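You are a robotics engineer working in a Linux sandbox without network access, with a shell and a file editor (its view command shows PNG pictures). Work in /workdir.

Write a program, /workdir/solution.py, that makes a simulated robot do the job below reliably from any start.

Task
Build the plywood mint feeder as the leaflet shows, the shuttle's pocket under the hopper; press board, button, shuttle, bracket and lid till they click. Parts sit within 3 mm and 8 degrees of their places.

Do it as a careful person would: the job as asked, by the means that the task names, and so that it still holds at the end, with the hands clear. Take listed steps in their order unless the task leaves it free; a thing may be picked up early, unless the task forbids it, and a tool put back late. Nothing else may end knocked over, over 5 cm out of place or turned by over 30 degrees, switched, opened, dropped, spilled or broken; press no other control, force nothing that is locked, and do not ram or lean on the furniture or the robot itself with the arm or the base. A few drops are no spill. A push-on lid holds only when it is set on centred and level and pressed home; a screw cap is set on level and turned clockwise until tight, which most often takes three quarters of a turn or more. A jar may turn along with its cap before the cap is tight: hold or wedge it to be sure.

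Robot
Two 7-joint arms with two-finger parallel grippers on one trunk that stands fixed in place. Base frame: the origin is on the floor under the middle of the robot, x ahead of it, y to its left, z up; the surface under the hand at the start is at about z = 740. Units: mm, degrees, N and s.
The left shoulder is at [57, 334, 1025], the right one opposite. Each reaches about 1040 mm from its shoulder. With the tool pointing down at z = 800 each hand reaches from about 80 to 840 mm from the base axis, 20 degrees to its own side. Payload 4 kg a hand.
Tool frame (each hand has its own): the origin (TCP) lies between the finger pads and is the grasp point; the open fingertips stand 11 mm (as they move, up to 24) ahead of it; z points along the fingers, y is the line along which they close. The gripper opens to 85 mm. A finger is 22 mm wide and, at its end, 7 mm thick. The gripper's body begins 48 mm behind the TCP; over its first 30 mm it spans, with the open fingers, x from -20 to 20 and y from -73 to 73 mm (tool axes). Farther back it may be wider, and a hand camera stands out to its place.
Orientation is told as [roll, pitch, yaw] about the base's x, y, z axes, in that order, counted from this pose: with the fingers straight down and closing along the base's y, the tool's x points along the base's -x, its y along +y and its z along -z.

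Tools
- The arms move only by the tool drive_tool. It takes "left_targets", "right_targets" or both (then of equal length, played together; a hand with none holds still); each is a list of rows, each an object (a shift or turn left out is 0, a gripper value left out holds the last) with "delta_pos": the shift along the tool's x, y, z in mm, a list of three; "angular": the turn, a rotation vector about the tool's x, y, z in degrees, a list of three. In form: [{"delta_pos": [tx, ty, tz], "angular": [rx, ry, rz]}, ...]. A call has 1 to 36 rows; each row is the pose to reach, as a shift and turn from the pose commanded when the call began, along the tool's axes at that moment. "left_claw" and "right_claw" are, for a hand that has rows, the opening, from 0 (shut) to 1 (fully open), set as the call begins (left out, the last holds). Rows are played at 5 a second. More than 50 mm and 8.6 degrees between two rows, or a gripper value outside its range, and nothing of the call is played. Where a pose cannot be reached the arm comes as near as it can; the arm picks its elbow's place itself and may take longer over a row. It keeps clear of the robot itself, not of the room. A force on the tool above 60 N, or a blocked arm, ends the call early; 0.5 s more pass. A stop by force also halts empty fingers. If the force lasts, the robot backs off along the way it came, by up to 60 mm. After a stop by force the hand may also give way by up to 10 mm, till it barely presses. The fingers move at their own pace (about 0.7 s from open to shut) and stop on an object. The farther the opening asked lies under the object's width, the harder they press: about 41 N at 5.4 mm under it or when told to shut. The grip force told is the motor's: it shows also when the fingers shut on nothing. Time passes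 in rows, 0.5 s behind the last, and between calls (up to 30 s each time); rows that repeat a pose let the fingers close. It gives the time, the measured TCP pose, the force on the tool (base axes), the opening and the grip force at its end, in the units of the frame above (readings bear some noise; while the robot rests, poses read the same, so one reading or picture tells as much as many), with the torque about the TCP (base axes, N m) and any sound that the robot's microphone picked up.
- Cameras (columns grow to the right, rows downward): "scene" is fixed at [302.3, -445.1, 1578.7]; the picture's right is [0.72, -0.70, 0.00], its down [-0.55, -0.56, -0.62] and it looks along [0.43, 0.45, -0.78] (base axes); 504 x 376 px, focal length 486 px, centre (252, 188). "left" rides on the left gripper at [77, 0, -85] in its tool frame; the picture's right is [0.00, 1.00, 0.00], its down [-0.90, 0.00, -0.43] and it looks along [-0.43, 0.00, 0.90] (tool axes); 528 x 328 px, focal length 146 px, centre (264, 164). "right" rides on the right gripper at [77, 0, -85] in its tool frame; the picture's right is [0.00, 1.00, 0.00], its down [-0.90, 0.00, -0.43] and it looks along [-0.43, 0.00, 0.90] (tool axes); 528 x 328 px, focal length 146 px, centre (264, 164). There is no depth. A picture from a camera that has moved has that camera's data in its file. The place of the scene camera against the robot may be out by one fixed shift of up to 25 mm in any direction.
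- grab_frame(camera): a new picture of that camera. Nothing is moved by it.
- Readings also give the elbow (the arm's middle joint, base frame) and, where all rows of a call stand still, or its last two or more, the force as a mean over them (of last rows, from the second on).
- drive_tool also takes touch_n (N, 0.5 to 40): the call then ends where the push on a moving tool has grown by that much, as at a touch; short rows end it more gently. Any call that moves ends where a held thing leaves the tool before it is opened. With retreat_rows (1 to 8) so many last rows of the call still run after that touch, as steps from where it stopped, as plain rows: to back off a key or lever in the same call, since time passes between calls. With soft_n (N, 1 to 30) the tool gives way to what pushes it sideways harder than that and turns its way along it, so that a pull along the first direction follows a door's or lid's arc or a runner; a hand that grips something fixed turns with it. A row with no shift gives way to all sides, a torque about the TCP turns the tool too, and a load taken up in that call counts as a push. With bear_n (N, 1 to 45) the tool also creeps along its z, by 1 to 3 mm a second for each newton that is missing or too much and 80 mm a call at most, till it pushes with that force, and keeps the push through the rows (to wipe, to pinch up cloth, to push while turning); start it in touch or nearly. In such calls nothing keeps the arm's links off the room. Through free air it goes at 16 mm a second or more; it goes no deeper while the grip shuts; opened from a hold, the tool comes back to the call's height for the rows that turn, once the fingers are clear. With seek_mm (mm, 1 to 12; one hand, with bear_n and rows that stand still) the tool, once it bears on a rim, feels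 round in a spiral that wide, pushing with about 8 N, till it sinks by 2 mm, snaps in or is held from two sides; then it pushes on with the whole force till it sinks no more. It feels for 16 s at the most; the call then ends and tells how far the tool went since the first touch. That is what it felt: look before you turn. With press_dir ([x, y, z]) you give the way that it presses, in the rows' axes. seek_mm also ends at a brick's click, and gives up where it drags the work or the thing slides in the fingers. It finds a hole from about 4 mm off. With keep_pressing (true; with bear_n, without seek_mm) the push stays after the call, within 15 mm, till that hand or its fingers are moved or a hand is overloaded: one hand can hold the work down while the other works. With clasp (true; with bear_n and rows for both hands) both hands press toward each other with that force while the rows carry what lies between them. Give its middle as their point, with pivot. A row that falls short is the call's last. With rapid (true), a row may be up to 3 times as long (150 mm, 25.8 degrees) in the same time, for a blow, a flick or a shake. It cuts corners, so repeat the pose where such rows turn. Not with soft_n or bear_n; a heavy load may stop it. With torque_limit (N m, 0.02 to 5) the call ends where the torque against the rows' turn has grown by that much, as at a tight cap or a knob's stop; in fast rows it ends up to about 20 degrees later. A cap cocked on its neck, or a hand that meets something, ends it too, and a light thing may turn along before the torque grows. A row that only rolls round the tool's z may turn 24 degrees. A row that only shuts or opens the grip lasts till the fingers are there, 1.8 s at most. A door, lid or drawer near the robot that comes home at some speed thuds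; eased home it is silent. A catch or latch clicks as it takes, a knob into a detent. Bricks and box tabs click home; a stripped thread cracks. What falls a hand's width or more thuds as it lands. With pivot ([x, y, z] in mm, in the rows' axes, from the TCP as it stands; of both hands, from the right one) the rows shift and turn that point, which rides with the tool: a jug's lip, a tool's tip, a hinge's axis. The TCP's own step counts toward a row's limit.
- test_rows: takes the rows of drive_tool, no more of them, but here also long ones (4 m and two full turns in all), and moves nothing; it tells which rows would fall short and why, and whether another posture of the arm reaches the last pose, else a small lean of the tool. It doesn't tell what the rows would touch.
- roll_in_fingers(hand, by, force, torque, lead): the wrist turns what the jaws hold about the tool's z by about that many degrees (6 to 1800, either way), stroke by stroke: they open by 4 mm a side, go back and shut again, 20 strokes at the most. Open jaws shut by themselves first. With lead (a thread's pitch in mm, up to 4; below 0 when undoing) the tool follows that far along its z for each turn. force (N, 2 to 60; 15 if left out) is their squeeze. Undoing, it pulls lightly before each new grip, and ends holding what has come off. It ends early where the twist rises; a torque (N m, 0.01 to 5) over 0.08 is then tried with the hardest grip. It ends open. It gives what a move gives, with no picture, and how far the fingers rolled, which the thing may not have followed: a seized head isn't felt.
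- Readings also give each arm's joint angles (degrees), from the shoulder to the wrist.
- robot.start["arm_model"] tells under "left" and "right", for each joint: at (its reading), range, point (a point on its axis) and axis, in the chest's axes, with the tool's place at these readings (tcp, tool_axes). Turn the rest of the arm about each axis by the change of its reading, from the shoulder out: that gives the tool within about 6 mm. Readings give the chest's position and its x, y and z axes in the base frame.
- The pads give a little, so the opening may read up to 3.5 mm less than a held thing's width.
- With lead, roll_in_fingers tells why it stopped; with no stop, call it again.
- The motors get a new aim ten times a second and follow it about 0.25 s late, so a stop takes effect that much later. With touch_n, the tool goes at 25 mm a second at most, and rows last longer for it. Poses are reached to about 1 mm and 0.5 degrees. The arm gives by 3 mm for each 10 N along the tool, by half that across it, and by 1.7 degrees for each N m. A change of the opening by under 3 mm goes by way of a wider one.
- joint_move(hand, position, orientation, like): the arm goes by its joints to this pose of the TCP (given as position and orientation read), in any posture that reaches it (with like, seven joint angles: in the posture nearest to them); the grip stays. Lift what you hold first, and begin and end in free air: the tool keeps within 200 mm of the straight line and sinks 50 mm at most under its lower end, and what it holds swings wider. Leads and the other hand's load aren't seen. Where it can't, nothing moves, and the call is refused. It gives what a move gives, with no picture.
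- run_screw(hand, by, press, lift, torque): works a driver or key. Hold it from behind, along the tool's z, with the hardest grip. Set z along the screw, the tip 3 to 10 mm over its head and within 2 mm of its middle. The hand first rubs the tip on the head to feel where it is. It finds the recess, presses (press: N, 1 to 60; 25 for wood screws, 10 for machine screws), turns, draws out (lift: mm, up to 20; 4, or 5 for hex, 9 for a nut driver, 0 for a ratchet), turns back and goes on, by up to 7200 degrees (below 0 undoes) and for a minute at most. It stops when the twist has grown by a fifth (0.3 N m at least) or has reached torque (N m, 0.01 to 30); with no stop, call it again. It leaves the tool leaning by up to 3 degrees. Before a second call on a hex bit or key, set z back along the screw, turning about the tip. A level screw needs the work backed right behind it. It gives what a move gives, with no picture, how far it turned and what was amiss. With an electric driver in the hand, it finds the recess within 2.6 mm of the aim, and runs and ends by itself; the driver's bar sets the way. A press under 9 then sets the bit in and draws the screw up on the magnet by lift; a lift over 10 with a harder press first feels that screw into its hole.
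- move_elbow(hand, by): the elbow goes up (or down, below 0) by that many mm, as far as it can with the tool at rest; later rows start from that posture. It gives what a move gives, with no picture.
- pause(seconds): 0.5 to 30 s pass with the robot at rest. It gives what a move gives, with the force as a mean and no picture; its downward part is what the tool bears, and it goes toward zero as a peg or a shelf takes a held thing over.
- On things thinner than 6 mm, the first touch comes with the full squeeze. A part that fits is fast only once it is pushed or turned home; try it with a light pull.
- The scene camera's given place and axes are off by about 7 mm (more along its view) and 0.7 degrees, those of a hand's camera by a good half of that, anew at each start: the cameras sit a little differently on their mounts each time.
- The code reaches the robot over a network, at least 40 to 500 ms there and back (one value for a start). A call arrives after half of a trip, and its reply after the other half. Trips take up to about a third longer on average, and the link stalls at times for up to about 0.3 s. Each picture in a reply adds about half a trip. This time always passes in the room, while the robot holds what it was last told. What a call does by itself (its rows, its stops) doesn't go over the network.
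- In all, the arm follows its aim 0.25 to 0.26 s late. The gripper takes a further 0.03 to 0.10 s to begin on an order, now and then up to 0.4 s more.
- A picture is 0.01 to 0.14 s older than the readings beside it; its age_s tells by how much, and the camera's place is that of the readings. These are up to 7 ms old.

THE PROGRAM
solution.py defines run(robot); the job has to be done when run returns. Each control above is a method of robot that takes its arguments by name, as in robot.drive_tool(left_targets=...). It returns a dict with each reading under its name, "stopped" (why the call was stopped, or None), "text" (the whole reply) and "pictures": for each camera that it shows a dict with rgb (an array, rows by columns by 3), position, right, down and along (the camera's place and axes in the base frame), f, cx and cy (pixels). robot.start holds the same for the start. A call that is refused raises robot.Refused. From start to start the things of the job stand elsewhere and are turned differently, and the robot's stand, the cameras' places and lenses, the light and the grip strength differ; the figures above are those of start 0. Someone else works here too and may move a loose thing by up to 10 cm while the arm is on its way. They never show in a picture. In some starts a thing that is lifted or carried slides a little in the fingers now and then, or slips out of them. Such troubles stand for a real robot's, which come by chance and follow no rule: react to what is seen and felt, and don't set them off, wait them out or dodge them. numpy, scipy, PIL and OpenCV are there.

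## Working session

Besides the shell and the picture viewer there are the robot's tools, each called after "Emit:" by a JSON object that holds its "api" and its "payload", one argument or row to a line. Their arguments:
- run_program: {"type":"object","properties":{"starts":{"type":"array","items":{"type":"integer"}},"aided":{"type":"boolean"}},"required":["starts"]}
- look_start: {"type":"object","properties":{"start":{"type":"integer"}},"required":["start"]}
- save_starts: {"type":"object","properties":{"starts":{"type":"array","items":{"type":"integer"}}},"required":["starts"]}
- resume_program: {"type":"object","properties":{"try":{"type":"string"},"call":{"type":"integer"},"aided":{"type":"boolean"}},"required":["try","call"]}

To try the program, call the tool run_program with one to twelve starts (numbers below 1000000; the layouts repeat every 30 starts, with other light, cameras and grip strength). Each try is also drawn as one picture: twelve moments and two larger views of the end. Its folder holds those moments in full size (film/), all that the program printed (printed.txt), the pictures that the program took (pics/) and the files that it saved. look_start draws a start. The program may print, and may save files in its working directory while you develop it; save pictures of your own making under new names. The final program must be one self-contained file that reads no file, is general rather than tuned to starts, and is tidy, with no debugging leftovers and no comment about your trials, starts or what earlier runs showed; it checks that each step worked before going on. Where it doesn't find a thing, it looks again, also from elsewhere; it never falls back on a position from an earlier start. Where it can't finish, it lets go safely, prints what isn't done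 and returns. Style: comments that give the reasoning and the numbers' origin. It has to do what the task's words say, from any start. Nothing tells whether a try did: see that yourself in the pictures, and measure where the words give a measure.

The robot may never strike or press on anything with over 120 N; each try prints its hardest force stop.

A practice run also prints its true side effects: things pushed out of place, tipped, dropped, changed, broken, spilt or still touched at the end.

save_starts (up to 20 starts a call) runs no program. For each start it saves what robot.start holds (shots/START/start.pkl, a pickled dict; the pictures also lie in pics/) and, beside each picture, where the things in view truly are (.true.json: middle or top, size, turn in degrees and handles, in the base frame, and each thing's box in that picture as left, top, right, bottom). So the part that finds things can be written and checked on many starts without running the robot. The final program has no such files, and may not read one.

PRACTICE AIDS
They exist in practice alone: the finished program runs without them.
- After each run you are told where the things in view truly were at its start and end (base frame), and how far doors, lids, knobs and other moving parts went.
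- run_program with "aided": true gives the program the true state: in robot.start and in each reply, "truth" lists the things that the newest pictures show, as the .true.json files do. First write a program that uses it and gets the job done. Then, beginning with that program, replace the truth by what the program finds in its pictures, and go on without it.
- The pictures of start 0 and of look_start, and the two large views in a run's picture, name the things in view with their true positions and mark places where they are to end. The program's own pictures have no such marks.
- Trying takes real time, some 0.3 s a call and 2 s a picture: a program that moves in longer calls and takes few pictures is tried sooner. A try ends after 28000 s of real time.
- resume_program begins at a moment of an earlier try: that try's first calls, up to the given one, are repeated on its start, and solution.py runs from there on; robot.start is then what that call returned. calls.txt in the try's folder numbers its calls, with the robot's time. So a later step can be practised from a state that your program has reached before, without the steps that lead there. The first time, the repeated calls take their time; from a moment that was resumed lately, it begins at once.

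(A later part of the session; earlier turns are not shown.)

```bash
cd /workdir; cat src/e_arm.py
```

```text
# ---------------------------------------------------------------------------
# The arms
# ---------------------------------------------------------------------------

UPPER_ARM, FOREARM, HAND_LENGTH = 421.0, 314.5, 309.5  # as the robot's arm model gives them


class Trouble(Exception):
    """A move or a step that did not go as meant."""


def clearance(points, things):
    """How near the points come to the things or the table; 30 mm stands for anything farther."""
    least = min(30.0, points[:, 2].min() - TABLE + 2)  # the table's height is sure, the rest to 2 mm
    low, high = points.min(0), points.max(0)
    for thing in things:
        shape = thing.kind.shape
        if np.linalg.norm(np.clip(thing.middle, low, high) - thing.middle) < shape.radius + least:
            local = apply(inv(thing.pose), points)
            local = local[shape.boxes(local, 30)]
            if len(local):
                least = min(least, shape.depth_of(local).min())
    return least


@functools.lru_cache(None)
def hand_points(opening):
    return np.r_[hand_shape(min(opening, 85)).skin, WRIST.skin[::2]]


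def hand_at(pose, opening):
    """A hand, as a thing that is in the other hand's way."""
    return Thing(Kind("hand", Shape(*hand_shape(int(np.clip(opening, 0, 85))).solids, *WRIST.solids), HAND), pose)


def turned_apart(pose):
    """The tool's orientation as a tilt (a rotation vector) on top of a yaw."""
    tilt = swing(-UP, pose[:3, 2])
    return rotvec(tilt), heading(inv(tilt) @ pose @ TOOL_DOWN)


def glide(a, b, laps):
    """Poses from a to b that turn about the vertical the short way, plus so many whole turns."""
    (tilt_a, yaw_a), (tilt_b, yaw_b) = turned_apart(a), turned_apart(b)
    spin = wrap(yaw_b - yaw_a) + 360 * laps
    count = math.ceil(max(gap(a, b)[0] / 30, (abs(spin) + np.linalg.norm(tilt_b - tilt_a)) / 7.5, 1))
    return [shift(*(a[:3, 3] + share * (b - a)[:3, 3])) @ turn(*(tilt_a + share * (tilt_b - tilt_a)))
            @ turn(z=yaw_a + share * spin) @ TOOL_DOWN for share in np.linspace(0, 1, count + 1)]


class Arm:
    """One arm with its hand and camera.

    `held` is the thing in the hand, `grip` its pose in the tool's frame and `width` the opening on
    it. `seen` is that pose as the hand's camera makes it out, to compare later pictures with.
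    """

    def __init__(self, robot, side, sounds):
        self.robot, self.side, self.sign = robot, side, 1 if side == "left" else -1
        self.shoulder = np.array([60.0, 330.0 * self.sign, 1025.0])
        self.parking = self.own(420, 470, 1060, 60)
        self.lens, self.sounds = Lens(), sounds
        self.held = self.grip = self.width = self.seen = None
        self.note(robot.start)
        self.mount = inv(self.pose) @ picture_pose(robot.start["pictures"][side])

    def own(self, x, y, z, yaw, tilt=0.0):
        """A pose that is given for the left arm, mirrored to this one's side."""
        return shift(x, y * self.sign, z) @ turn(z=yaw * self.sign) @ turn(y=-tilt) @ TOOL_DOWN

    def note(self, reply):
        self.pose = shift(*reply[self.side + "_position"])
        self.pose[:3, :3] = Rotation.from_euler("xyz", reply[self.side + "_orientation"], True).as_matrix()
        self.pose = self.pose @ TOOL_DOWN
        self.opening, self.joints = reply[self.side + "_opening"], reply[self.side + "_joint angles"]
        self.force = np.array(reply[self.side + "_contact_force"])
        self.grips = self.opening > 2 and reply[self.side + "_finger_force"] > 2
        if self.held:
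            self.held.pose = self.pose @ self.grip
        return reply

    def call(self, control, **arguments):
        """Also counts the joints that are heard to snap home or to pop out."""
        try:
            reply = getattr(self.robot, control)(**arguments)
        except self.robot.Refused as refusal:
            raise Trouble(str(refusal)) from refusal
        for sound in ("snap", "pop"):
            self.sounds[sound] += (reply.get("heard") or "").count(sound)
        dbg_call(control, reply)  #D
        return reply

    @property
    def load(self):
        """Points on the held thing, in the tool's frame."""
        return apply(self.grip, self.held.kind.shape.skin[::3]) if self.held else None

    def look(self, past_load=False):
        picture = self.call("grab_frame", camera=self.side)["pictures"][self.side]
        load = [apply(self.grip, self.held.kind.shape.corners)] if past_load and self.held else []
        return View(picture, self.lens, picture_pose(picture) @ inv(self.mount), self.opening, load)

    # --- What the arm can reach ---

    def posture(self, pose):
        """The wrist's place and its three angles, with the elbow at its highest."""
        wrist = pose[:3, 3] - HAND_LENGTH * pose[:3, 2]
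        span, along = np.linalg.norm(wrist - self.shoulder), unit(wrist - self.shoulder)
        over = unit(UP - along * along[2])
        bend = math.acos(np.clip((span ** 2 + FOREARM ** 2 - UPPER_ARM ** 2) / (2 * span * FOREARM), -1, 1))
        forearm = math.cos(bend) * along - math.sin(bend) * over
        under = -math.sin(bend) * along - math.cos(bend) * over
        x, y, z = forearm @ pose[:3, :3]
        aside = math.atan2(pose[:3, 2] @ np.cross(forearm, under), pose[:3, 2] @ under)
        return wrist, span, *np.degrees([aside, math.acos(np.clip(z, -1, 1)), -self.sign * math.atan2(y, x)])

    def strain(self, pose):
        """How much of its room the arm uses up at this pose: over 1, the pose is ruled out.

        The bounds keep off the stretched arm (735 mm), the straight wrist, the joints' stops (175,
        117 and 175 degrees), the other arm's parking place and whatever stands beside the mat.
        """
        wrist, span, fifth, sixth, seventh = self.posture(pose)
        across = self.sign * np.array([wrist[1], pose[1, 3]])
        return max(abs(span - 520) / 198, abs(fifth) / 130, abs(sixth - 64) / 48, abs(seventh) / 160,
                   *np.abs(across - 180) / 390, (620 - wrist[0]) / 440)

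    def route(self, start, end, things, load=None):
        """Poses that go up, across and down again, or None.

        The way across is 20 mm over whatever is under the hand and its load (points in the tool's
        frame), so that a part that slips has not far to fall. The leaflet and the other hand are too
        tall for that: where they are in the way, the hand first draws back from them.
        """
        points = np.r_[hand_points(round(self.opening))[::6], hand_points(20)[::6], np.zeros((0, 3)) if load is None else load]
        tall = [thing for thing in things if thing.kind is LEAFLET or thing.kind.colour == HAND]
        floor = ndimage.grey_dilation(height_map([thing for thing in things if thing not in tall]), size=9) + 20
        backs = [shift(*(unit((self.shoulder - pose[:3, 3]) * (1, 0.5, 0)) * 130)) @ pose for pose in (start, end)]
        for stops in ([start, end], [start, backs[1], end], [start, backs[0], end], [start, *backs, end]):
            poses = []
            for a, b in zip(stops, stops[1:]):
                ways = [glide(a, b, laps) for laps in (0, -1, 1)]
                poses += min(ways, key=lambda way: np.abs(np.unwrap([self.posture(pose)[4] for pose in way],
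                                                                    period=360)).max().round())[bool(poses):]
            placed = np.array([apply(pose, points) for pose in poses])
            heights = np.array([pose[2, 3] for pose in poses])
            heights += np.maximum(0, (floor[cell_of(placed)] - placed[..., 2]).max(1))
            if load is None:  # what it is on its way to may have been moved into its path
                heights = np.maximum(heights, min(end[2, 3], TABLE + 180))
            # The arm cuts corners, so it climbs early and sinks late, and never dips between two humps.
            heights = ndimage.maximum_filter1d(heights, 3) if np.ptp(heights) < 150 else heights
            heights = np.minimum(np.maximum.accumulate(heights), np.maximum.accumulate(heights[::-1])[::-1])
            poses = [shift(z=height - pose[2, 3]) @ pose for pose, height in zip(poses, heights)]
            worst = max(1.0, self.strain(start), self.strain(end)) + 0.05
            nearest = min(10, *[clearance(apply(pose, points), tall) - 1 for pose in (start, end)])
            if all(self.strain(pose) < worst and clearance(apply(pose, points), tall) > nearest for pose in poses):
                return [poses[0], *poses, poses[-1], end, end]
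        return None

    # --- Moves ---

    def drive(self, poses, opening=None, **options):
        """One call. Rows count from the pose as it was read, so that errors don't add up."""
        rows = [{"delta_pos": step[:3, 3].tolist(), "angular": rotvec(step).tolist()}
                for step in inv(self.pose) @ np.array(poses)]
        if opening is not None:
            options[self.side + "_claw"] = float(np.clip(opening / 85, 0, 1))
        reply = self.note(self.call("drive_tool", **{self.side + "_targets": rows}, **options))
        dbg_reply(self, reply, options, poses[-1])  #D
        if self.held and (not self.grips or "left the tool" in (reply["stopped"] or "")):
            self.held.lost, self.held = True, None
            raise Trouble("the part left the fingers")
        return reply

    def follow(self, poses, stride=45.0, **options):
        """Goes through the poses in rows of `stride` mm and 8 degrees at most. Gives the last reply."""
        poses = list(poses)
        while True:
            rows = [self.pose]
            while poses and len(rows) <= 20:  # so that a call turns by less than half a turn
                distance, angle = gap(rows[-1], poses[0])
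                count = math.ceil(max(distance / stride, angle / 8, 1e-3))
                rows.append(between(rows[-1], poses.pop(0) if count == 1 else poses[0], 1 / count))
            reply = self.drive(rows[1:], **options)
            if reply["stopped"] and "touch_n" in options:
                return reply
            distance, angle = gap(self.pose, rows[-1])
            if reply["stopped"] or distance > 25 or angle > 5:
                raise Trouble(reply["stopped"] or f"the {self.side} hand fell short")
            if not poses:
                return reply

    def travel(self, target, things, opening=None):
        """Goes to the target without touching the things; the fingers open on the way up."""
        poses = self.route(self.pose, target, [thing for thing in things if thing is not self.held], self.load)
        if poses is None:
            raise Trouble(f"the {self.side} hand has no free way")
        if gap(self.pose, poses[0])[0] > 5:
            self.follow(poses[:2], 20 if self.held else 30)
        self.follow(poses[1:], 30 if self.held else 45, opening=opening)

    def fingers(self, opening):
        self.drive([self.pose], opening)

    def press(self, force, seconds, **options):
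        """Creeps straight down till it bears with that force."""
        return self.drive([self.pose] * round(5 * seconds), bear_n=force,
                          press_dir=(-self.pose[2, :3]).tolist(), **options)

    def settle(self, target, within, pivot=(0, 0, 0)):
        """Brings a point of the tool over its place at the target, unless it touches something.

        Each move ends some 0.5 mm astray and one under 0.7 mm is not made, so it tries a few times,
        going up and down by turns.
        """
        for _ in range(7):
            off = apply(target, pivot) - apply(self.pose, pivot)
            if np.linalg.norm(off[:2]) < within and abs(off[2]) < 2.5 and gap(self.pose, target)[1] < 0.7:
                return
            goal = shift(z=(0 if np.linalg.norm(off) > 1.2 else 1.2 if off[2] > 0 else -1.2)) @ target
            feel = {"touch_n": 5} if off[2] < -3 else {}
            if self.follow([goal, goal], 5 if feel else 20, **feel)["stopped"]:
                return
```

```bash
cd /workdir; cat src/f_plan.py
```

```text
# ---------------------------------------------------------------------------
# Choosing grips and places
# ---------------------------------------------------------------------------

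# How much wider than a part the fingers are: to take it, where there is room and where not, and to leave it.
TAKE_PLAYS, LEAVE_PLAY = (14, 6), 8


def twins(kind):
    """The turns about its z that leave a thing the same."""
    return [turn(z=angle) for angle in range(0, 360, 360 // kind.folds if kind.folds else 15)]


def reach_in(kind, pose, pinch, tool):
    """Takes a tool pose at the pinch's middle to where the pads lie well on it.

    Tilted pads reach down with a corner, which goes next to the middle and no deeper than the
    fingertips would. The fingers end 1 mm over the part's lowest point, so as not to catch what it
    lies on.
    """
    tip, middle, depth = tip_reach(pinch.width - 2), tool[2, 3], pinch.depth
    tool = tool @ shift(max(0, 11 - depth) * np.clip(2 * tool[2, 0], -1, 1), 0, depth - tip)
    lowest = apply(tool, [(x, y * (pinch.width / 2 + 11), tip) for x in (-11, 11) for y in (-1, 1)])[:, 2]
    floor = max(TABLE, bottom_of(kind, pose)) + 1
    return shift(z=max(0, middle - depth - lowest.reshape(2, 2).mean(1).min(), floor - lowest.min())) @ tool


def proper_grasps(kind, pose):
    """(pinch, tool pose) for the pinches that are level within 7 degrees, at any tilt about their line."""
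    level = heading(inv(pose)) if lean(pose) < 5 else math.degrees(math.atan2(pose[2, 1], pose[2, 0]))
    all_round = [turn(z=level + angle)[:3, 0] for angle in range(0, 360, 15)]
    for pinch in kind.pinches:
        for line in all_round if pinch.line is None else (pinch.line, -pinch.line):
            frame = shift(*pinch.middle)
            frame[:3, :3] = np.c_[np.cross(line, -UP), line, -UP]
            for tool in (pose @ frame @ turn(y=tilt) for tilt in range(0, 360, 15)):
                if abs(tool[2, 1]) < 0.12 and tool[2, 2] < -0.35:
                    yield pinch, reach_in(kind, pose, pinch, tool)


def makeshift_pinch(points, tip):
    """The middle, width and cost of what pads hold that end at z = tip, or None. The points are on the
    part, from the pads' middle line and along the tool's axes.

    Each pad touches where the part stands out most. That must hardly change within 2.5 mm of the pad's
    rim, or the part is squeezed out, and the two places must face each other within 25 degrees.
    """
    inset = np.minimum(11 - np.abs(points[:, 0]), tip - points[:, 2])
    firm, across = points[inset > 2.5], points[inset > -1.5, 1]
    if len(firm) < 4 or not 4 < np.ptp(across) < 68:
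        return None
    low, high = firm[:, 1].min(), firm[:, 1].max()
    one, other = firm[firm[:, 1] < low + 1], firm[firm[:, 1] > high - 1]
    skew = np.linalg.norm(one[:, None, ::2] - other[:, ::2], axis=2).min() / (high - low + 1e-3)
    if max(low - across.min(), across.max() - high) > 1.5 or skew > 0.47:
        return None
    hold = tip - max(one[:, 2].min(), other[:, 2].min())
    return np.array([0, (low + high) / 2, tip - hold]), high - low, 4 * skew + 8 / min(hold, 10)


def makeshift_grasps(kind, pose):
    """(pinch, tool pose) for whatever the pads can get hold of, however the part lies.

    Such a hold is not exact enough to build with. It brings the part to where a proper one is free.
    """
    thin = kind.pinches[0].thin
    for yaw, tilt, roll in itertools.product(range(0, 360, 15), (-60, -45, -25, 0, 25, 45, 60), (-15, 0, 15)):
        frame = shift(*apply(pose, kind.weight)) @ turn(z=yaw) @ turn(y=tilt) @ turn(x=roll) @ TOOL_DOWN
        skin = apply(inv(frame) @ pose, kind.shape.fine_skin)
        for x in np.arange(round(skin[:, 0].min() / 10), skin[:, 0].max() / 10 + 0.5) * 10:
            points = skin[np.abs(skin[:, 0] - x) < 13] - (x, 0, 0)
            for tip in points[:, 2].min() + np.array([5, 8, 12, 17, 24, 32]) if len(points) else ():
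                found = tip < points[:, 2].max() + 6 and makeshift_pinch(points, tip)
                if found:
                    middle, width, cost = found
                    middle = frame @ shift(x) @ shift(*middle)
                    depth = tip - found[0][2]
                    pinch = Pinch(apply(inv(pose), middle[:3, 3]), None, width, depth, POOR + cost + abs(x) / 40, thin)
                    yield pinch, middle @ shift(z=depth - tip_reach(width - 2))


def pose_cost(arm, tool, opening, things, planning=True):
    """What speaks against the hand coming straight down to this pose; infinite if it can't.

    A plan keeps 1 mm of room and 3 % of the arm's reach in hand, since the grip never comes out exact.
    """
    most, least = (1, 1) if planning else (1.03, 0)
    strain = max(arm.strain(tool), arm.strain(shift(z=70) @ tool))
    if strain > most:
        return np.inf
    points = apply(tool, hand_points(round(opening)))
    room = clearance(points, things)
    if room > least:
        sweep = [points[k % 3::3] + UP * rise for k, rise in enumerate((6, 14, 25, 40, 60, 85))]
        room = min(room, clearance(np.concatenate(sweep), things))
    return strain ** 4 + 4 / room + (lean(tool @ TOOL_DOWN) / 45) ** 2 if room > least else np.inf


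class Move:
    """An arm is to take a thing by a pinch, with its tool at `take`, and to bring it to the pose `goal`.
    It first draws the thing out by `way_out`, if that lies under another."""

    def __init__(self, arm, thing, pinch, take, play):
        self.arm, self.thing, self.pinch, self.take = arm, thing, pinch, take
        self.opening = pinch.width + play
        self.held = inv(thing.pose) @ take  # the tool in the thing's frame
        self.cost, self.way_out, self.goal = pinch.cost + 2 * (play < TAKE_PLAYS[0]), None, None

    @property
    def tilt(self):
        """That of the tool, once the thing is upright."""
        return lean(self.held @ TOOL_DOWN)

    @property
    def manner(self):
        """Moves that are alike in this would go wrong alike."""
        return self.arm, self.thing, round(self.pinch.width / 8), *np.round(1.4 * self.take[:3, :3]).ravel()

    def leaning(self, angle):
        """The thing's attitude when it leans that far, to the side that takes the tool's tilt away."""
        return turn(*angle * unit(np.cross(self.held[:3, 2], -UP)))


def builds_with(kind, held):
    """A part is put in with the tool about upright. A wall can't be stood on the mat to be taken so,
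    and goes in however the tool has to lean."""
    return kind is WALL or lean(held @ TOOL_DOWN) < 20


def holds_at(arms, kind, poses, things):
    """The (arm, tool in the part's frame) with which a part can be put in at one of the poses."""
    return [(arm, inv(pose) @ tool) for pose in poses for pinch, tool in proper_grasps(kind, pose) for arm in arms
            if builds_with(kind, inv(pose) @ tool) and pose_cost(arm, tool, pinch.width + LEAVE_PLAY, things) < np.inf]


def within(holds, pose):
    """Whether a part at that pose is within easy reach for one of the holds."""
    return any((pose @ held)[2, 2] < -0.6 and arm.strain(shift(z=35) @ pose @ held) < 0.93 for arm, held in holds)


def ways_down(thing):
    """Functions that give, for a move, the attitudes to set the thing down in; the best comes first.

    That is as it belongs on the mat. A hand can't turn it over in one go, so next best is as near to
    that as it gets: it topples the rest of the way, or comes to lie on its side. The last is just as it
    lies. A wall belongs flat on either face.
    """
    kind, pose = thing.kind, thing.pose
    if kind is WALL:
        yield lambda _: [kind.rests[0] @ twin for twin in twins(kind)]
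        if abs(pose[2, 0]) < 0.7:
            yield lambda _: [swing(face, unit(unit(face * (1, 1, 0)) + UP)) @ pose
                             for face in (pose[:3, 0], -pose[:3, 0])]
    else:
        yield lambda _: [kind.rests[0]]
        for angle in (30, 55, 70, 90):
            if angle < lean(pose) - 30:
                yield lambda move, angle=angle: [move.leaning(angle)]
    yield lambda _: [pose]


def ways_out(thing, others):
    """Level shifts, the shortest first, that bring a thing out from under others, such as the deck's
    edge; none if it can go straight up. The sides of a seat, 13 mm at most, don't count."""
    heights, points = height_map(others), apply(thing.pose, thing.kind.shape.skin) + 2 * UP

    def covered(way):
        return (heights[cell_of(points + way)] > points[:, 2] + 13).any()

    if thing.kind is BASE or not covered(0):
        return []
    room = min(clearance(points, others), 0) - 1
    ways = [np.r_[way, 0] for length in (8, 16, 28, 45, 70) for way in circle(length, corners=12)]
    return [way for way in ways if not covered(way)
            and all(clearance(points + way * share, others) > room for share in (0.25, 0.5, 0.75, 1))]


def takes(arms, thing, grasps, things, failures):
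    """The moves that take the thing with one of the grasps, the best first.

    The shutting fingers must meet nothing else. It counts against a move if it has failed before, or if
    the camera won't see the thing well: for others in front of it, or for looking down the clear tube.
    Of the many makeshift pinches, the best one that is free will do for each direction of the tool.
    """
    found, others, done = [], [other for other in things if other is not thing], set()
    grasps, ways = sorted(grasps, key=lambda grasp: grasp[0].cost), ways_out(thing, others)[:12]
    for play, (pinch, tool), arm in itertools.product(TAKE_PLAYS, grasps, arms):
        direction = (arm, tool[:3, :3].tobytes(), pinch if pinch.cost < POOR else None)
        cost = np.inf if direction in done else pose_cost(arm, tool, pinch.width + play, things)
        if cost < np.inf and clearance(apply(tool, hand_points(round(pinch.width))), others) > 0:
            move, eye = Move(arm, thing, pinch, tool, play), (tool @ arm.mount)[:3, 3] + 35 * UP
            sight = thing.middle - eye
            hidden = cast(bodies(others), eye, unit(sight)[None])[0][0] < np.linalg.norm(sight) - 10
            end_on = thing.kind is TUBE and abs(unit(sight) @ thing.pose[:3, 2]) > math.cos(math.radians(12))
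            move.way_out = next((way for way in ways if pose_cost(arm, shift(*way) @ tool, pinch.width, others) < np.inf), None)
            caught = bool(ways) and move.way_out is None
            move.cost += cost + 1.5 * hidden + 3 * end_on + 4 * caught + 2 * failures[move.manner]
            found.append(move)
            done.add(direction)
    return sorted(found, key=lambda move: move.cost)


def best_move(moves, goals_for, things):
    """The best of the ways to take a thing, with the best of its goals, which come with their costs."""
    pairs = []
    for move in moves:
        arm, seventh = move.arm, move.arm.posture(move.take)[4]
        for cost, goal in goals_for(move):
            put = goal @ move.held
            strain = arm.strain(put) if put[2, 2] < -0.3 else np.inf
            if strain <= 1:
                pairs.append((move.cost + cost + abs(arm.posture(put)[4] - seventh) / 400, strain ** 4, move, goal, put))
    options, known = [], {}
    for cost, _, move, goal, put in sorted(pairs, key=lambda pair: pair[0] + pair[1]):
        others = [thing for thing in things if thing is not move.thing]
        key = (move.arm, move.pinch, put.round(1).tobytes())
        if key not in known:
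            if len(known) >= (150 if options else 1500):
                break
            known[key] = pose_cost(move.arm, put, move.pinch.width + LEAVE_PLAY, others)
        if known[key] < np.inf:
            options.append((cost + known[key], move, goal, put, others))
    for cost, move, goal, put, others in sorted(options, key=lambda option: option[0])[:40]:
        load = apply(inv(move.held), move.thing.kind.shape.skin[::3])
        if move.arm.route(move.take, put, others, load) and move.arm.route(move.arm.parking, move.take, things):
            move.goal = goal
            return move
    return None


def first_move(moves, goals_for, things):
    """Like best_move, but for many moves: those that cost more are only tried if the others fail."""
    dozens = (moves[first:first + 12] for first in range(0, len(moves), 12))
    return next(filter(None, (best_move(dozen, goals_for, things) for dozen in dozens)), None)


def room_map(things, area):
    """For each cell, how far it is from the mat's rim and from the things. Tall ones count as 40 mm
    wider all round, since the hand's body has to pass them."""
    heights = height_map(things)
    low = ndimage.distance_transform_edt(area & (heights < TABLE + 1))
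    tall = ndimage.distance_transform_edt(heights < TABLE + 40)
    return np.minimum(low * CELL, tall * CELL - 40)


def handy(arms, point):
    """How easily the arms' upright hands get there, as the worse one's strain."""
    costs = []
    for arm in arms:
        yaw = math.degrees(math.atan2(*(point - arm.shoulder)[1::-1]))
        costs.append(arm.strain(shift(*point) @ turn(z=yaw + 180) @ TOOL_DOWN))
    return max(costs)


def base_places(arms, base, things, area):
    """Free places for the base at which both hands reach all of the feeder, with their costs."""
    room = room_map([thing for thing in things if thing is not base and thing.seat is None], area)
    inside = np.mgrid[-95:96:10, -70:71:10, 0:1].reshape(3, -1).T
    marks = [(-76, 34, 130), (76, 34, 130), (-38, -36, 90), (52, -36, 90), (22, 30, 230)]
    poses = [shift(x, y, TABLE) @ turn(z=yaw) for x in range(360, 601, 20) for y in range(-140, 141, 20)
             for yaw in range(0, 360, 30)]
    places = []
    for pose in [base.pose, *poses]:
        free = room[cell_of(apply(pose, inside))].min()
        if free > 6:
            strain = max(handy(arms, point) for point in apply(pose, marks))
            distance, angle = gap(pose, base.pose)
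            if strain < 0.97:
                places.append((2 * strain ** 6 + 20 / min(free, 50) + distance / 400 + angle / 180, pose))
    return sorted(places, key=lambda place: place[0])


def spare_places(arms, thing, size, things, area):
    """Places with that much room all round, which one of the arms reaches easily, with their costs."""
    room = room_map([other for other in things if other is not thing], area)
    spots = []
    for x, y in itertools.product(range(300, 761, 20), range(-500, 501, 20)):
        point = np.array([x, y, TABLE + 60])
        free = room[cell_of(point)] - size
        strain = min(handy([arm], point) for arm in arms) if free > 12 else np.inf
        if strain < 0.93:
            spots.append((strain ** 6 + 30 / min(free, 60) + np.linalg.norm(point - thing.middle) / 400, point))
    chosen = []
    for cost, point in sorted(spots, key=lambda spot: spot[0]):
        if len(chosen) < 14 and all(np.linalg.norm(point - other) > 70 for _, other in chosen):
            chosen.append((cost, point))
    return [(cost, shift(*point[:2], TABLE) @ turn(z=yaw)) for cost, point in chosen for yaw in range(0, 360, 30)]


def room_needed(kind, stays):
    """How far a thing reaches from its middle as it belongs on the mat, or else once it has toppled."""
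    corners = apply(kind.grounded(kind.rests[0]), kind.shape.corners)
    return np.linalg.norm(corners[:, :2], axis=1).max() if stays else min(kind.shape.radius + 25, 2 * kind.shape.radius)


def best_drop(arm, goals, things):
    """The best of the goals, which come with their costs, for the thing that the arm holds."""
    others, options = [thing for thing in things if thing is not arm.held], []
    for cost, goal in goals:
        tool = goal @ inv(arm.grip)
        cost += pose_cost(arm, tool, arm.width + LEAVE_PLAY, others, planning=False)
        options.append((cost + abs(arm.posture(tool)[4] - arm.posture(arm.pose)[4]) / 400, goal))
    for cost, goal in sorted(options, key=lambda option: option[0])[:40]:
        if cost < np.inf and arm.route(arm.pose, goal @ inv(arm.grip), others, arm.load):
            return goal
    return None


def prod_poses(arms, point, things, tilts):
    """The (arm, pose) at which the lowest edge of the shut fingertips is on that point, the best first.
    A hand that leans to its own side keeps its arm out of the other's way."""
    options = []
    for arm, yaw, tilt in itertools.product(arms, range(0, 360, 15), tilts):
        tool = shift(*point) @ turn(z=yaw) @ turn(y=tilt) @ TOOL_DOWN @ shift(11 * np.sign(tilt), 0, -tip_reach(0))
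        cost = pose_cost(arm, shift(z=10) @ tool, 0, things)
        options.append((cost + 2 * max(0, arm.sign * tool[1, 2] + 0.3), arm, tool))
    return [(arm, tool) for cost, arm, tool in sorted(options, key=lambda option: option[0]) if cost < np.inf]
```

```bash
cd /workdir; sed -n 1,340p src/g_job.py
```

```text
# ---------------------------------------------------------------------------
# The job
# ---------------------------------------------------------------------------

class Step:
    """A part's seat in the base's frame, and how far it is pushed in from its first touch.

    A part that has to click comes with the point of it at which it can be pressed home. `host` is
    the part whose play it has to follow.
    """

    def __init__(self, kind, seat, depth, click_point=None, host=None):
        self.kind, self.seat, self.depth = kind, shift(*seat), depth
        self.click_point, self.host = click_point, host
        self.part, self.clicked, self.tries = None, False, 0


def leaflet_steps():
    bracket = Step(BRACKET, (22, 30, 79), 8, (38, 0, 20))
    return [Step(BOARD, (-38, -36, 19), 4, (0, 0, 4)), Step(BUTTON, (52, -36, 15), 10, (0, 0, 23)),
            Step(CUP, (-31, 22, 15), 2), Step(SERVO, (5.5, 53, 49), 10),
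            Step(WALL, (-76, 34, 4), 11), Step(WALL, (76, 34, 4), 11), Step(DECK, (0, 34, 73), 10),
            Step(SHUTTLE, (0, 53, 79.6), 4, (-2, 2, 17.6)), bracket,
            Step(TUBE, (22, 30, 87.5), 13, host=bracket), Step(LID, (22, 30, 163.5), 9, (0, 0, 11.8), bracket)]


# Where the hands look from (x, y, z, yaw, tilt): over the leaflet's top, then lower for the detail.
HIGH_STATIONS = ((450, 120, 1080, 0, 0), (540, 150, 1060, 5, 30), (500, 380, 1080, 60, 0), (600, 330, 1060, 45, 25))
LOW_STATIONS = ((600, 350, 920, 90), (610, 200, 920, 135), (450, 330, 920, 180), (450, 80, 920, 90))
SEARCH_ORDER = (BASE, DECK, WALL, WALL, RACK, BOARD, STAND, CUP, TUBE, SHUTTLE, BRACKET, BUTTON, LID, SERVO, PAD)
# Where a part is tried, beside its seat: there twice, then on a ring as wide as the seats' lead-ins.
FEELING = [(0, 0), (0, 0), *circle(1.7, corners=6)[[0, 3, 1, 4, 2, 5]]]
FOUND = 0.3  # wrong poses get a merit of 0.27 at most
EXPECTED = 0.2  # this is enough where the thing is expected anyway, and nothing else fits better


def top_of(thing):
    return apply(thing.pose, thing.kind.shape.corners)[:, 2].max()


def over(thing, tool, opening):
    """The tool's pose, lifted till the fingers are 22 mm over the thing."""
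    return shift(z=top_of(thing) + 22 - apply(tool, hand_points(round(opening)))[:, 2].min()) @ tool


class Job:
    def __init__(self, robot):
        self.sounds, self.failures = collections.Counter(), collections.Counter()
        self.arms = [Arm(robot, side, self.sounds) for side in ("left", "right")]
        self.kit = [Thing(kind) for kind in (LEAFLET, *SEARCH_ORDER)]
        self.leaflet, self.base = self.kit[:2]
        self.steps, self.area, self.troubles = leaflet_steps(), None, 0
        self.base_handy = False  # both hands reach all of the base
        self.shaken = False  # something may have struck the feeder since it was last looked over
        self.silent = False  # a part has been pressed home without a click
        self.chance = np.random.default_rng(0)

    @property
    def things(self):
        """Those whose places are known."""
        return [thing for thing in self.kit if not (thing.lost or thing.seat is not None and self.base.lost)]

    @property
    def loose_parts(self):
        return [thing for thing in self.things if thing.kind.pinches and thing.seat is None
                and thing is not self.base and not any(arm.held is thing for arm in self.arms)]

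    @property
    def holder(self):
        return next((arm for arm in self.arms if arm.held), None)

    def others(self, thing):
        return [other for other in self.things if other is not thing]

    def at_feeder(self, thing):
        """The base's corners are 118 mm from its middle."""
        return thing.pose is not None and np.linalg.norm((thing.middle - self.base.middle)[:2]) < 130

    def on_feeder(self, thing):
        return (np.abs(apply(inv(self.base.pose), thing.middle)[:2]) < BASE.shape.high[:2]).all()

    def partner(self, arm):
        return self.arms[arm is self.arms[0]]

    def travel(self, arm, target, opening=None):
        other = self.partner(arm)
        arm.travel(target, [*self.things, hand_at(other.pose, other.opening)], opening)

    def park(self, arm):
        if gap(arm.pose, arm.parking)[0] > 30:
            self.travel(arm, arm.parking)

    def go(self, arm, target, opening=None):
        self.park(self.partner(arm))
        self.travel(arm, target, opening)

    def put(self, thing, pose):
        """Notes where a thing is. The base takes along what is built on it."""
        thing.pose, thing.lost = pose, False
        for part in self.kit if thing is self.base else ():
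            if part.seat is not None:
                part.pose = pose @ part.seat

    # --- Finding things ---

    def get_ready(self):
        """Lifts the hands over everything, and brings each arm into the posture that the plans assume."""
        for arm in self.arms:
            arm.follow([shift(-30, 0, 1100 - arm.pose[2, 3]) @ arm.pose], opening=85)
        for arm in self.arms:
            if arm.joints[1] < 0 or arm.joints[6] < 0:
                arm.note(arm.call("joint_move", hand=arm.side, position=[400, 300 * arm.sign, 1100],
                                  orientation=[0, 0, 45 * arm.sign], like=[-20, 22, -45, 90, 15, 80, 110]))
            arm.follow([arm.parking])

    def look_from(self, stations):
        """A view from each (arm, pose) that there is a way to."""
        views = []
        for arm, pose in stations:
            if self.holder in (arm, None) and arm.route(arm.pose, pose, self.others(arm.held), arm.load):
                self.go(arm, pose, None if arm.held else 85)
                views.append(arm.look(past_load=True))
        return views

    def survey(self):
        """Looks over the whole mat, learns how the cameras sit and finds the kit."""
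        views = []
        for stations, arms in ((HIGH_STATIONS, self.arms), (LOW_STATIONS, self.arms[::-1])):
            views += self.look_from([(arm, arm.own(*station)) for arm in arms for station in stations])
            self.area = mat_area(views)
            pose = find_leaflet(views, self.area)
            if pose is not None:
                self.put(self.leaflet, pose)
        for thing in self.kit[1:]:
            pose, worth = search(thing.kind, views, self.things, self.area)
            dbg(f"found {thing.kind.name} {worth:.2f}")  #D
            # Until the base has shown the cameras' errors, nothing fits well.
            if worth > (FOUND if thing.kind.pinches and thing is not self.base else FOUND / 2):
                self.put(thing, pose)
                if thing is self.base:
                    calibrate([thing], [(4, 4, 0, 0, 0, 2)], views, (8, 6, 5, 4, 3, 3, 2, 2))
        sharp = [thing for thing in self.things if thing.kind not in (LEAFLET, TUBE, STAND, PAD)]
        calibrate(sharp, [doubt_of(thing.kind, thing.pose, 3) for thing in sharp], views, (3, 2, 2))

    def safe_height(self, arm):
        """The TCP's height at which the hand and its load pass over the feeder and any loose part."""
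        top = max([TABLE + TUBE.shape.high[2]] + [top_of(thing) for thing in self.kit if thing.seat is not None])
        return top + 30 + max(24, arm.load[:, 2].max() if arm.held else 0)

    def stations_round(self, point):
        """Three poses from which the nearer hand sees that place."""
        arm = self.holder or self.arms[int(point[1] < 0)]
        way = (point - arm.shoulder) * (1, 1, 0)
        place = arm.shoulder + unit(way) * np.clip(np.linalg.norm(way), 380, 610)
        ahead = math.degrees(math.atan2(way[1], way[0])) + 180
        return [(arm, shift(*place[:2], self.safe_height(arm) + 20) @ turn(z=ahead + side) @ TOOL_DOWN)
                for side in (-115, 0, 115)]

    def near(self, point, radius):
        return self.area & (np.hypot(MAP_X - point[0], MAP_Y - point[1]) < radius)

    def stations_all_over(self):
        """Poses like those of the survey, but never the same twice, so as to see behind things."""
        return [(arm, shift(*self.chance.uniform(-40, 40, 2)) @ arm.own(x, y, max(z, self.safe_height(arm)), *angles))
                for arm in self.arms for x, y, z, *angles in LOW_STATIONS + HIGH_STATIONS[1::2]]

    def check_places(self, views):
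        """Follows loose things that have been moved, which might else be taken for one that is lost."""
        for thing in [self.base] * (not self.base.lost) + self.loose_parts:
            kind, others = thing.kind, self.others(thing)
            pose, worth = search(kind, views, others, self.near(thing.middle, 130))
            if worth > max(0.4, refit(kind, thing.pose, views, others, False, 2)[1] + 0.25):
                dbg(f"  moved {kind.name} {worth:.2f} {gap(pose, thing.pose)} {dbg_off(kind, pose)}")  #D
                self.put(thing, pose)

    def find_again(self, thing):
        """Looks for a lost thing round its last place, then over the whole mat, and then round the
        place that has looked most like it."""
        kind, things, views = thing.kind, self.others(self.holder and self.holder.held), []
        thing.strayed, pose = True, thing.pose
        likely = [pose for pose in (thing.pose, thing.taken_at) if pose is not None]
        likely += [self.base.pose @ step.seat for step in self.undone[:2] if step.kind is kind]
        for closely, enough in ((True, 0.4), (False, 0.5), (True, FOUND)):
            if closely and pose is None:
                continue
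            middle = apply(pose, kind.shape.centre) if closely else None
            views += self.look_from(self.stations_round(middle) if closely else self.stations_all_over())
            area = self.near(middle, 200) if closely else self.area
            if not closely:
                self.check_places(views)
                if kind is WALL:  # wood on wood shows by its edges alone
                    likely += flat_on(self.base, kind, things)
            if thing is self.base:
                there = [refit(kind, pose, views, things, False) for pose in likely]
                pose, worth = max([search(kind, views, things, area), *there], key=lambda pair: pair[1])
            else:
                pose, worth = search_fallen(kind, views, things, area, likely)
            dbg(f"find again {kind.name} {worth:.2f} {None if pose is None else (pose[:3, 3], round(heading(pose)), round(lean(pose)))} {dbg_off(kind, pose)}")  #D
            for view in views[-3:]:  #D
                dbg_view(self, view, "again", [] if pose is None else [(kind.shape, pose)], bodies(self.things))  #D
            if worth > enough:
                return self.put(thing, on_mat(kind, pose))
        raise Trouble(f"the {kind.name} was not found")

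    def confirm(self, thing, view):
        """Fits a loose thing anew in a close view; tells whether it lies the way round that was thought.

        Some things look much the same after a half turn, and any may have been moved by 10 cm.
        """
        kind, others, options = thing.kind, self.others(thing), []
        for pose in [thing.pose] + [flipped(kind, thing.pose, 2)] * (kind in (BOARD, SERVO, DECK)):
            pose = fit(kind.shape, pose, [view], doubt_of(kind, pose, 3) * (1, 1, 0.1, 0.5, 0.5, 1), bodies(others))
            options.append((pose, merit(kind, pose, [view], others)))
        if thing.strayed:  # it may lie on the edge of something
            pose, worth = refit(kind, thing.pose, [view], others, True, 3)
            options.append((on_mat(kind, pose), worth - 0.12))
        pose, worth = max(options, key=lambda option: option[1])
        moved = worth < 0.55 and search(kind, [view], others, self.near(thing.middle, 130))[1] > worth + 0.12
        dbg(f"confirm {kind.name} {[round(float(o[1]), 2) for o in options]} moved {np.round(gap(pose, thing.pose), 1)} {moved} {dbg_off(kind, pose)}")  #D
        dbg_view(self, view, "confirm", [(kind.shape, pose)], bodies(others))  #D
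        if moved or worth < EXPECTED:
            thing.lost = True
            raise Trouble(f"the {kind.name} is not where it was")
        if worth < 0.4:  # too little shows for this one view to overrule what was known
            pose = thing.pose
        if kind is LID and thing.strayed:
            pose = lid_way_up(pose, view)
        angle = gap(pose, thing.pose)[1]
        self.put(thing, pose)
        return angle < 90

    # --- Handling ---

    def see_grip(self, arm, view, grip, doubt, start=np.zeros(6)):
        """Fits the held thing in its hand's view, from that pose in the hand; gives the pose and its merit.
        The doubt and the change to start from count from the pads, which hold it near their ends."""
        kind, others = arm.held.kind, self.others(arm.held)
        pads = view.tool @ shift(z=tip_reach(arm.opening) - 6)
        pose = fit(kind.shape, nudged(view.tool @ grip, start, pads), [view], doubt, bodies(others), (4, 3, 2, 2), pads)
        return inv(view.tool) @ pose, merit(kind, pose, [view], others)

    def track_grip(self, arm, view):
        """Follows a part that has slid along the fingers or that its weight has turned between the pads,
        and tells whether it shows there at all. Light and background alone favour a slid pose by up to
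        0.08, and a turned one by up to 0.14 more."""
        def best(doubt, slides, turns):
            return max((self.see_grip(arm, view, arm.seen, doubt, np.array([0, 0, z, 0, angle, 0]))
                        for z in slides for angle in turns), key=lambda option: option[1])

        kind = arm.held.kind
        still, slid = best(np.zeros(6), [0], [0]), best((0, 0, 2, 0, 0, 0), range(0, 17, 4), [0])
        seen = slid if slid[1] > still[1] + 0.09 else still
        weight = apply(arm.seen, kind.weight) - (0, 0, tip_reach(arm.opening) - 6)
        lever = np.cross(weight, -view.tool[2, :3])[1]
        turned = slid  #D
        if abs(lever) > 5:
            turned = best((0, 0, 2, 0, 4, 0), (0, 4, 8), np.sign(lever) * np.array([4, 12, 20]))
            if turned[1] > slid[1] + 0.15 and lever * rotvec(turned[0] @ inv(arm.seen))[1] > 0:
                seen = turned
        dbg_grip(self, arm, view, "hover", [still, slid, turned], seen)  #D
        arm.grip, arm.seen = seen[0] @ inv(arm.seen) @ arm.grip, seen[0]
        arm.held.pose = arm.pose @ arm.grip
        # Small parts are mostly behind the fingers, and the shuttle is as pale as the deck under it.
        return kind is SHUTTLE or max(seen[1], slid[1]) > (0.25 if kind in (WALL, DECK, BRACKET, LID) else 0.1)

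    def take(self, move):
        arm, thing, pinch, opening = move.arm, move.thing, move.pinch, move.opening
        self.failures[move.manner] += 1  # till it has worked
        self.go(arm, over(thing, move.take, opening), opening)
        if not self.confirm(thing, arm.look()):
            raise Trouble(f"the {thing.kind.name} lies the other way round")
        tool = thing.pose @ move.held
        arm.settle(shift(z=-16) @ over(thing, tool, opening), 1.2)
        for _ in range(2):
            if gap(arm.pose, tool)[0] > 1.5 and abs(arm.force[2]) < 3:
                arm.follow([tool], 4, touch_n=8)
        dbg(f"take {thing.kind.name} {arm.side} tilt {move.tilt:.0f}/{lean(tool @ TOOL_DOWN):.0f} pinch {pinch.cost:.1f} w {pinch.width:.0f} cost {move.cost:.1f} off {(inv(tool) @ arm.pose)[:3, 3]}")  #D
        thing.lost = True  # unless all goes well, the fingers may have pushed it
        if arm.pose[2, 3] > tool[2, 3] + 3:
            raise Trouble(f"the fingers did not get round the {thing.kind.name}")
        arm.fingers(pinch.width - 4.5 if pinch.thin else 0)  # 5.4 mm under the width gives the full force
        grip = inv(arm.pose) @ thing.pose
        middle, line = apply(grip, pinch.middle), grip[:3, :3] @ move.held[:3, 1]
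        # The pads give by up to 3.5 mm; in a makeshift hold the part may also turn to a narrower side.
        if not (arm.grips and -3.5 - 0.2 * pinch.width * (pinch.cost > POOR) < arm.opening - pinch.width < 3):
            dbg(f"  opening {arm.opening} for {pinch.width}")  #D
            arm.fingers(opening)
            raise Trouble(f"the fingers did not close on the {thing.kind.name}")
        # The pads bring the part to their middle, and turn flat sides square to them.
        square = np.eye(4) if pinch.line is None else swing(line, np.array(Y_LINE))
        arm.grip = shift(middle[0], 0, middle[2]) @ square @ shift(*-middle) @ grip
        arm.held, arm.width, thing.lost, thing.taken_at = thing, arm.opening, False, thing.pose
        self.failures[move.manner] -= 1
        view = arm.look()
        arm.seen = self.see_grip(arm, view, arm.grip, (2, 1, 0, 1, 2, 2))[0]
        dbg_grip(self, arm, view, "taken", [self.see_grip(arm, view, g, np.zeros(6)) for g in (arm.grip, arm.seen)], None)  #D
        self.shaken |= thing.strayed and self.at_feeder(thing)
        if move.way_out is not None:
            dbg(f"  way out {move.way_out}")  #D
            arm.follow([shift(z=2) @ arm.pose, shift(*move.way_out[:2], 2) @ arm.pose], 5, touch_n=10)

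    def let_go(self, arm):
        thing, arm.held = arm.held, None
        arm.fingers(arm.width + LEAVE_PLAY)
        arm.follow([over(thing, arm.pose, arm.opening)], 12)

    def set_down(self, arm, goal, stays):
        """Lowers the held thing till it touches and lets go. Unless it `stays` so, it is looked for anew."""
        thing = arm.held
        self.go(arm, shift(z=20) @ goal @ inv(arm.grip))
        self.track_grip(arm, arm.look())
        arm.settle(shift(z=6) @ goal @ inv(arm.grip), 2)
        arm.press(4, 2.4)
        dbg(f"set down {thing.kind.name} lean {lean(goal):.0f} off {(thing.pose - goal)[:3, 3]} force {arm.force}")  #D
        thing.lost = True
        self.let_go(arm)
        if stays:
            self.put(thing, shift(*(thing.pose - goal)[:2, 3]) @ goal)
            self.confirm(thing, arm.look())

    def proper_takes(self, thing):
        return takes(self.arms, thing, proper_grasps(thing.kind, thing.pose), self.things, self.failures)

    def move_aside(self, thing, holds):
        """Brings a thing to where it can be taken by one of the holds. The more often it has been moved
        in vain, the more the choice of its place and heading is left to chance."""
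        kind, proper = thing.kind, self.proper_takes(thing)
        makeshift = functools.cache(lambda: takes(self.arms, thing, makeshift_grasps(kind, thing.pose),
                                                  self.things, self.failures)[:96])
        arms, laid = {arm for arm, _ in holds} or self.arms, kind.grounded(kind.rests[0])
        for number, attitudes in enumerate(ways_down(thing)):
            places = [(cost + self.chance.uniform(0, thing.moves) + 3 * (number == 0 and not within(holds, place @ laid)), place)
                      for cost, place in spare_places(arms, thing, room_needed(kind, number == 0), self.things, self.area)]

            def goals_for(move):
                return [(cost, place @ rest) for rest in map(kind.grounded, attitudes(move)) for cost, place in places]

            move = first_move(proper, goals_for, self.things) or first_move(makeshift(), goals_for, self.things)
```

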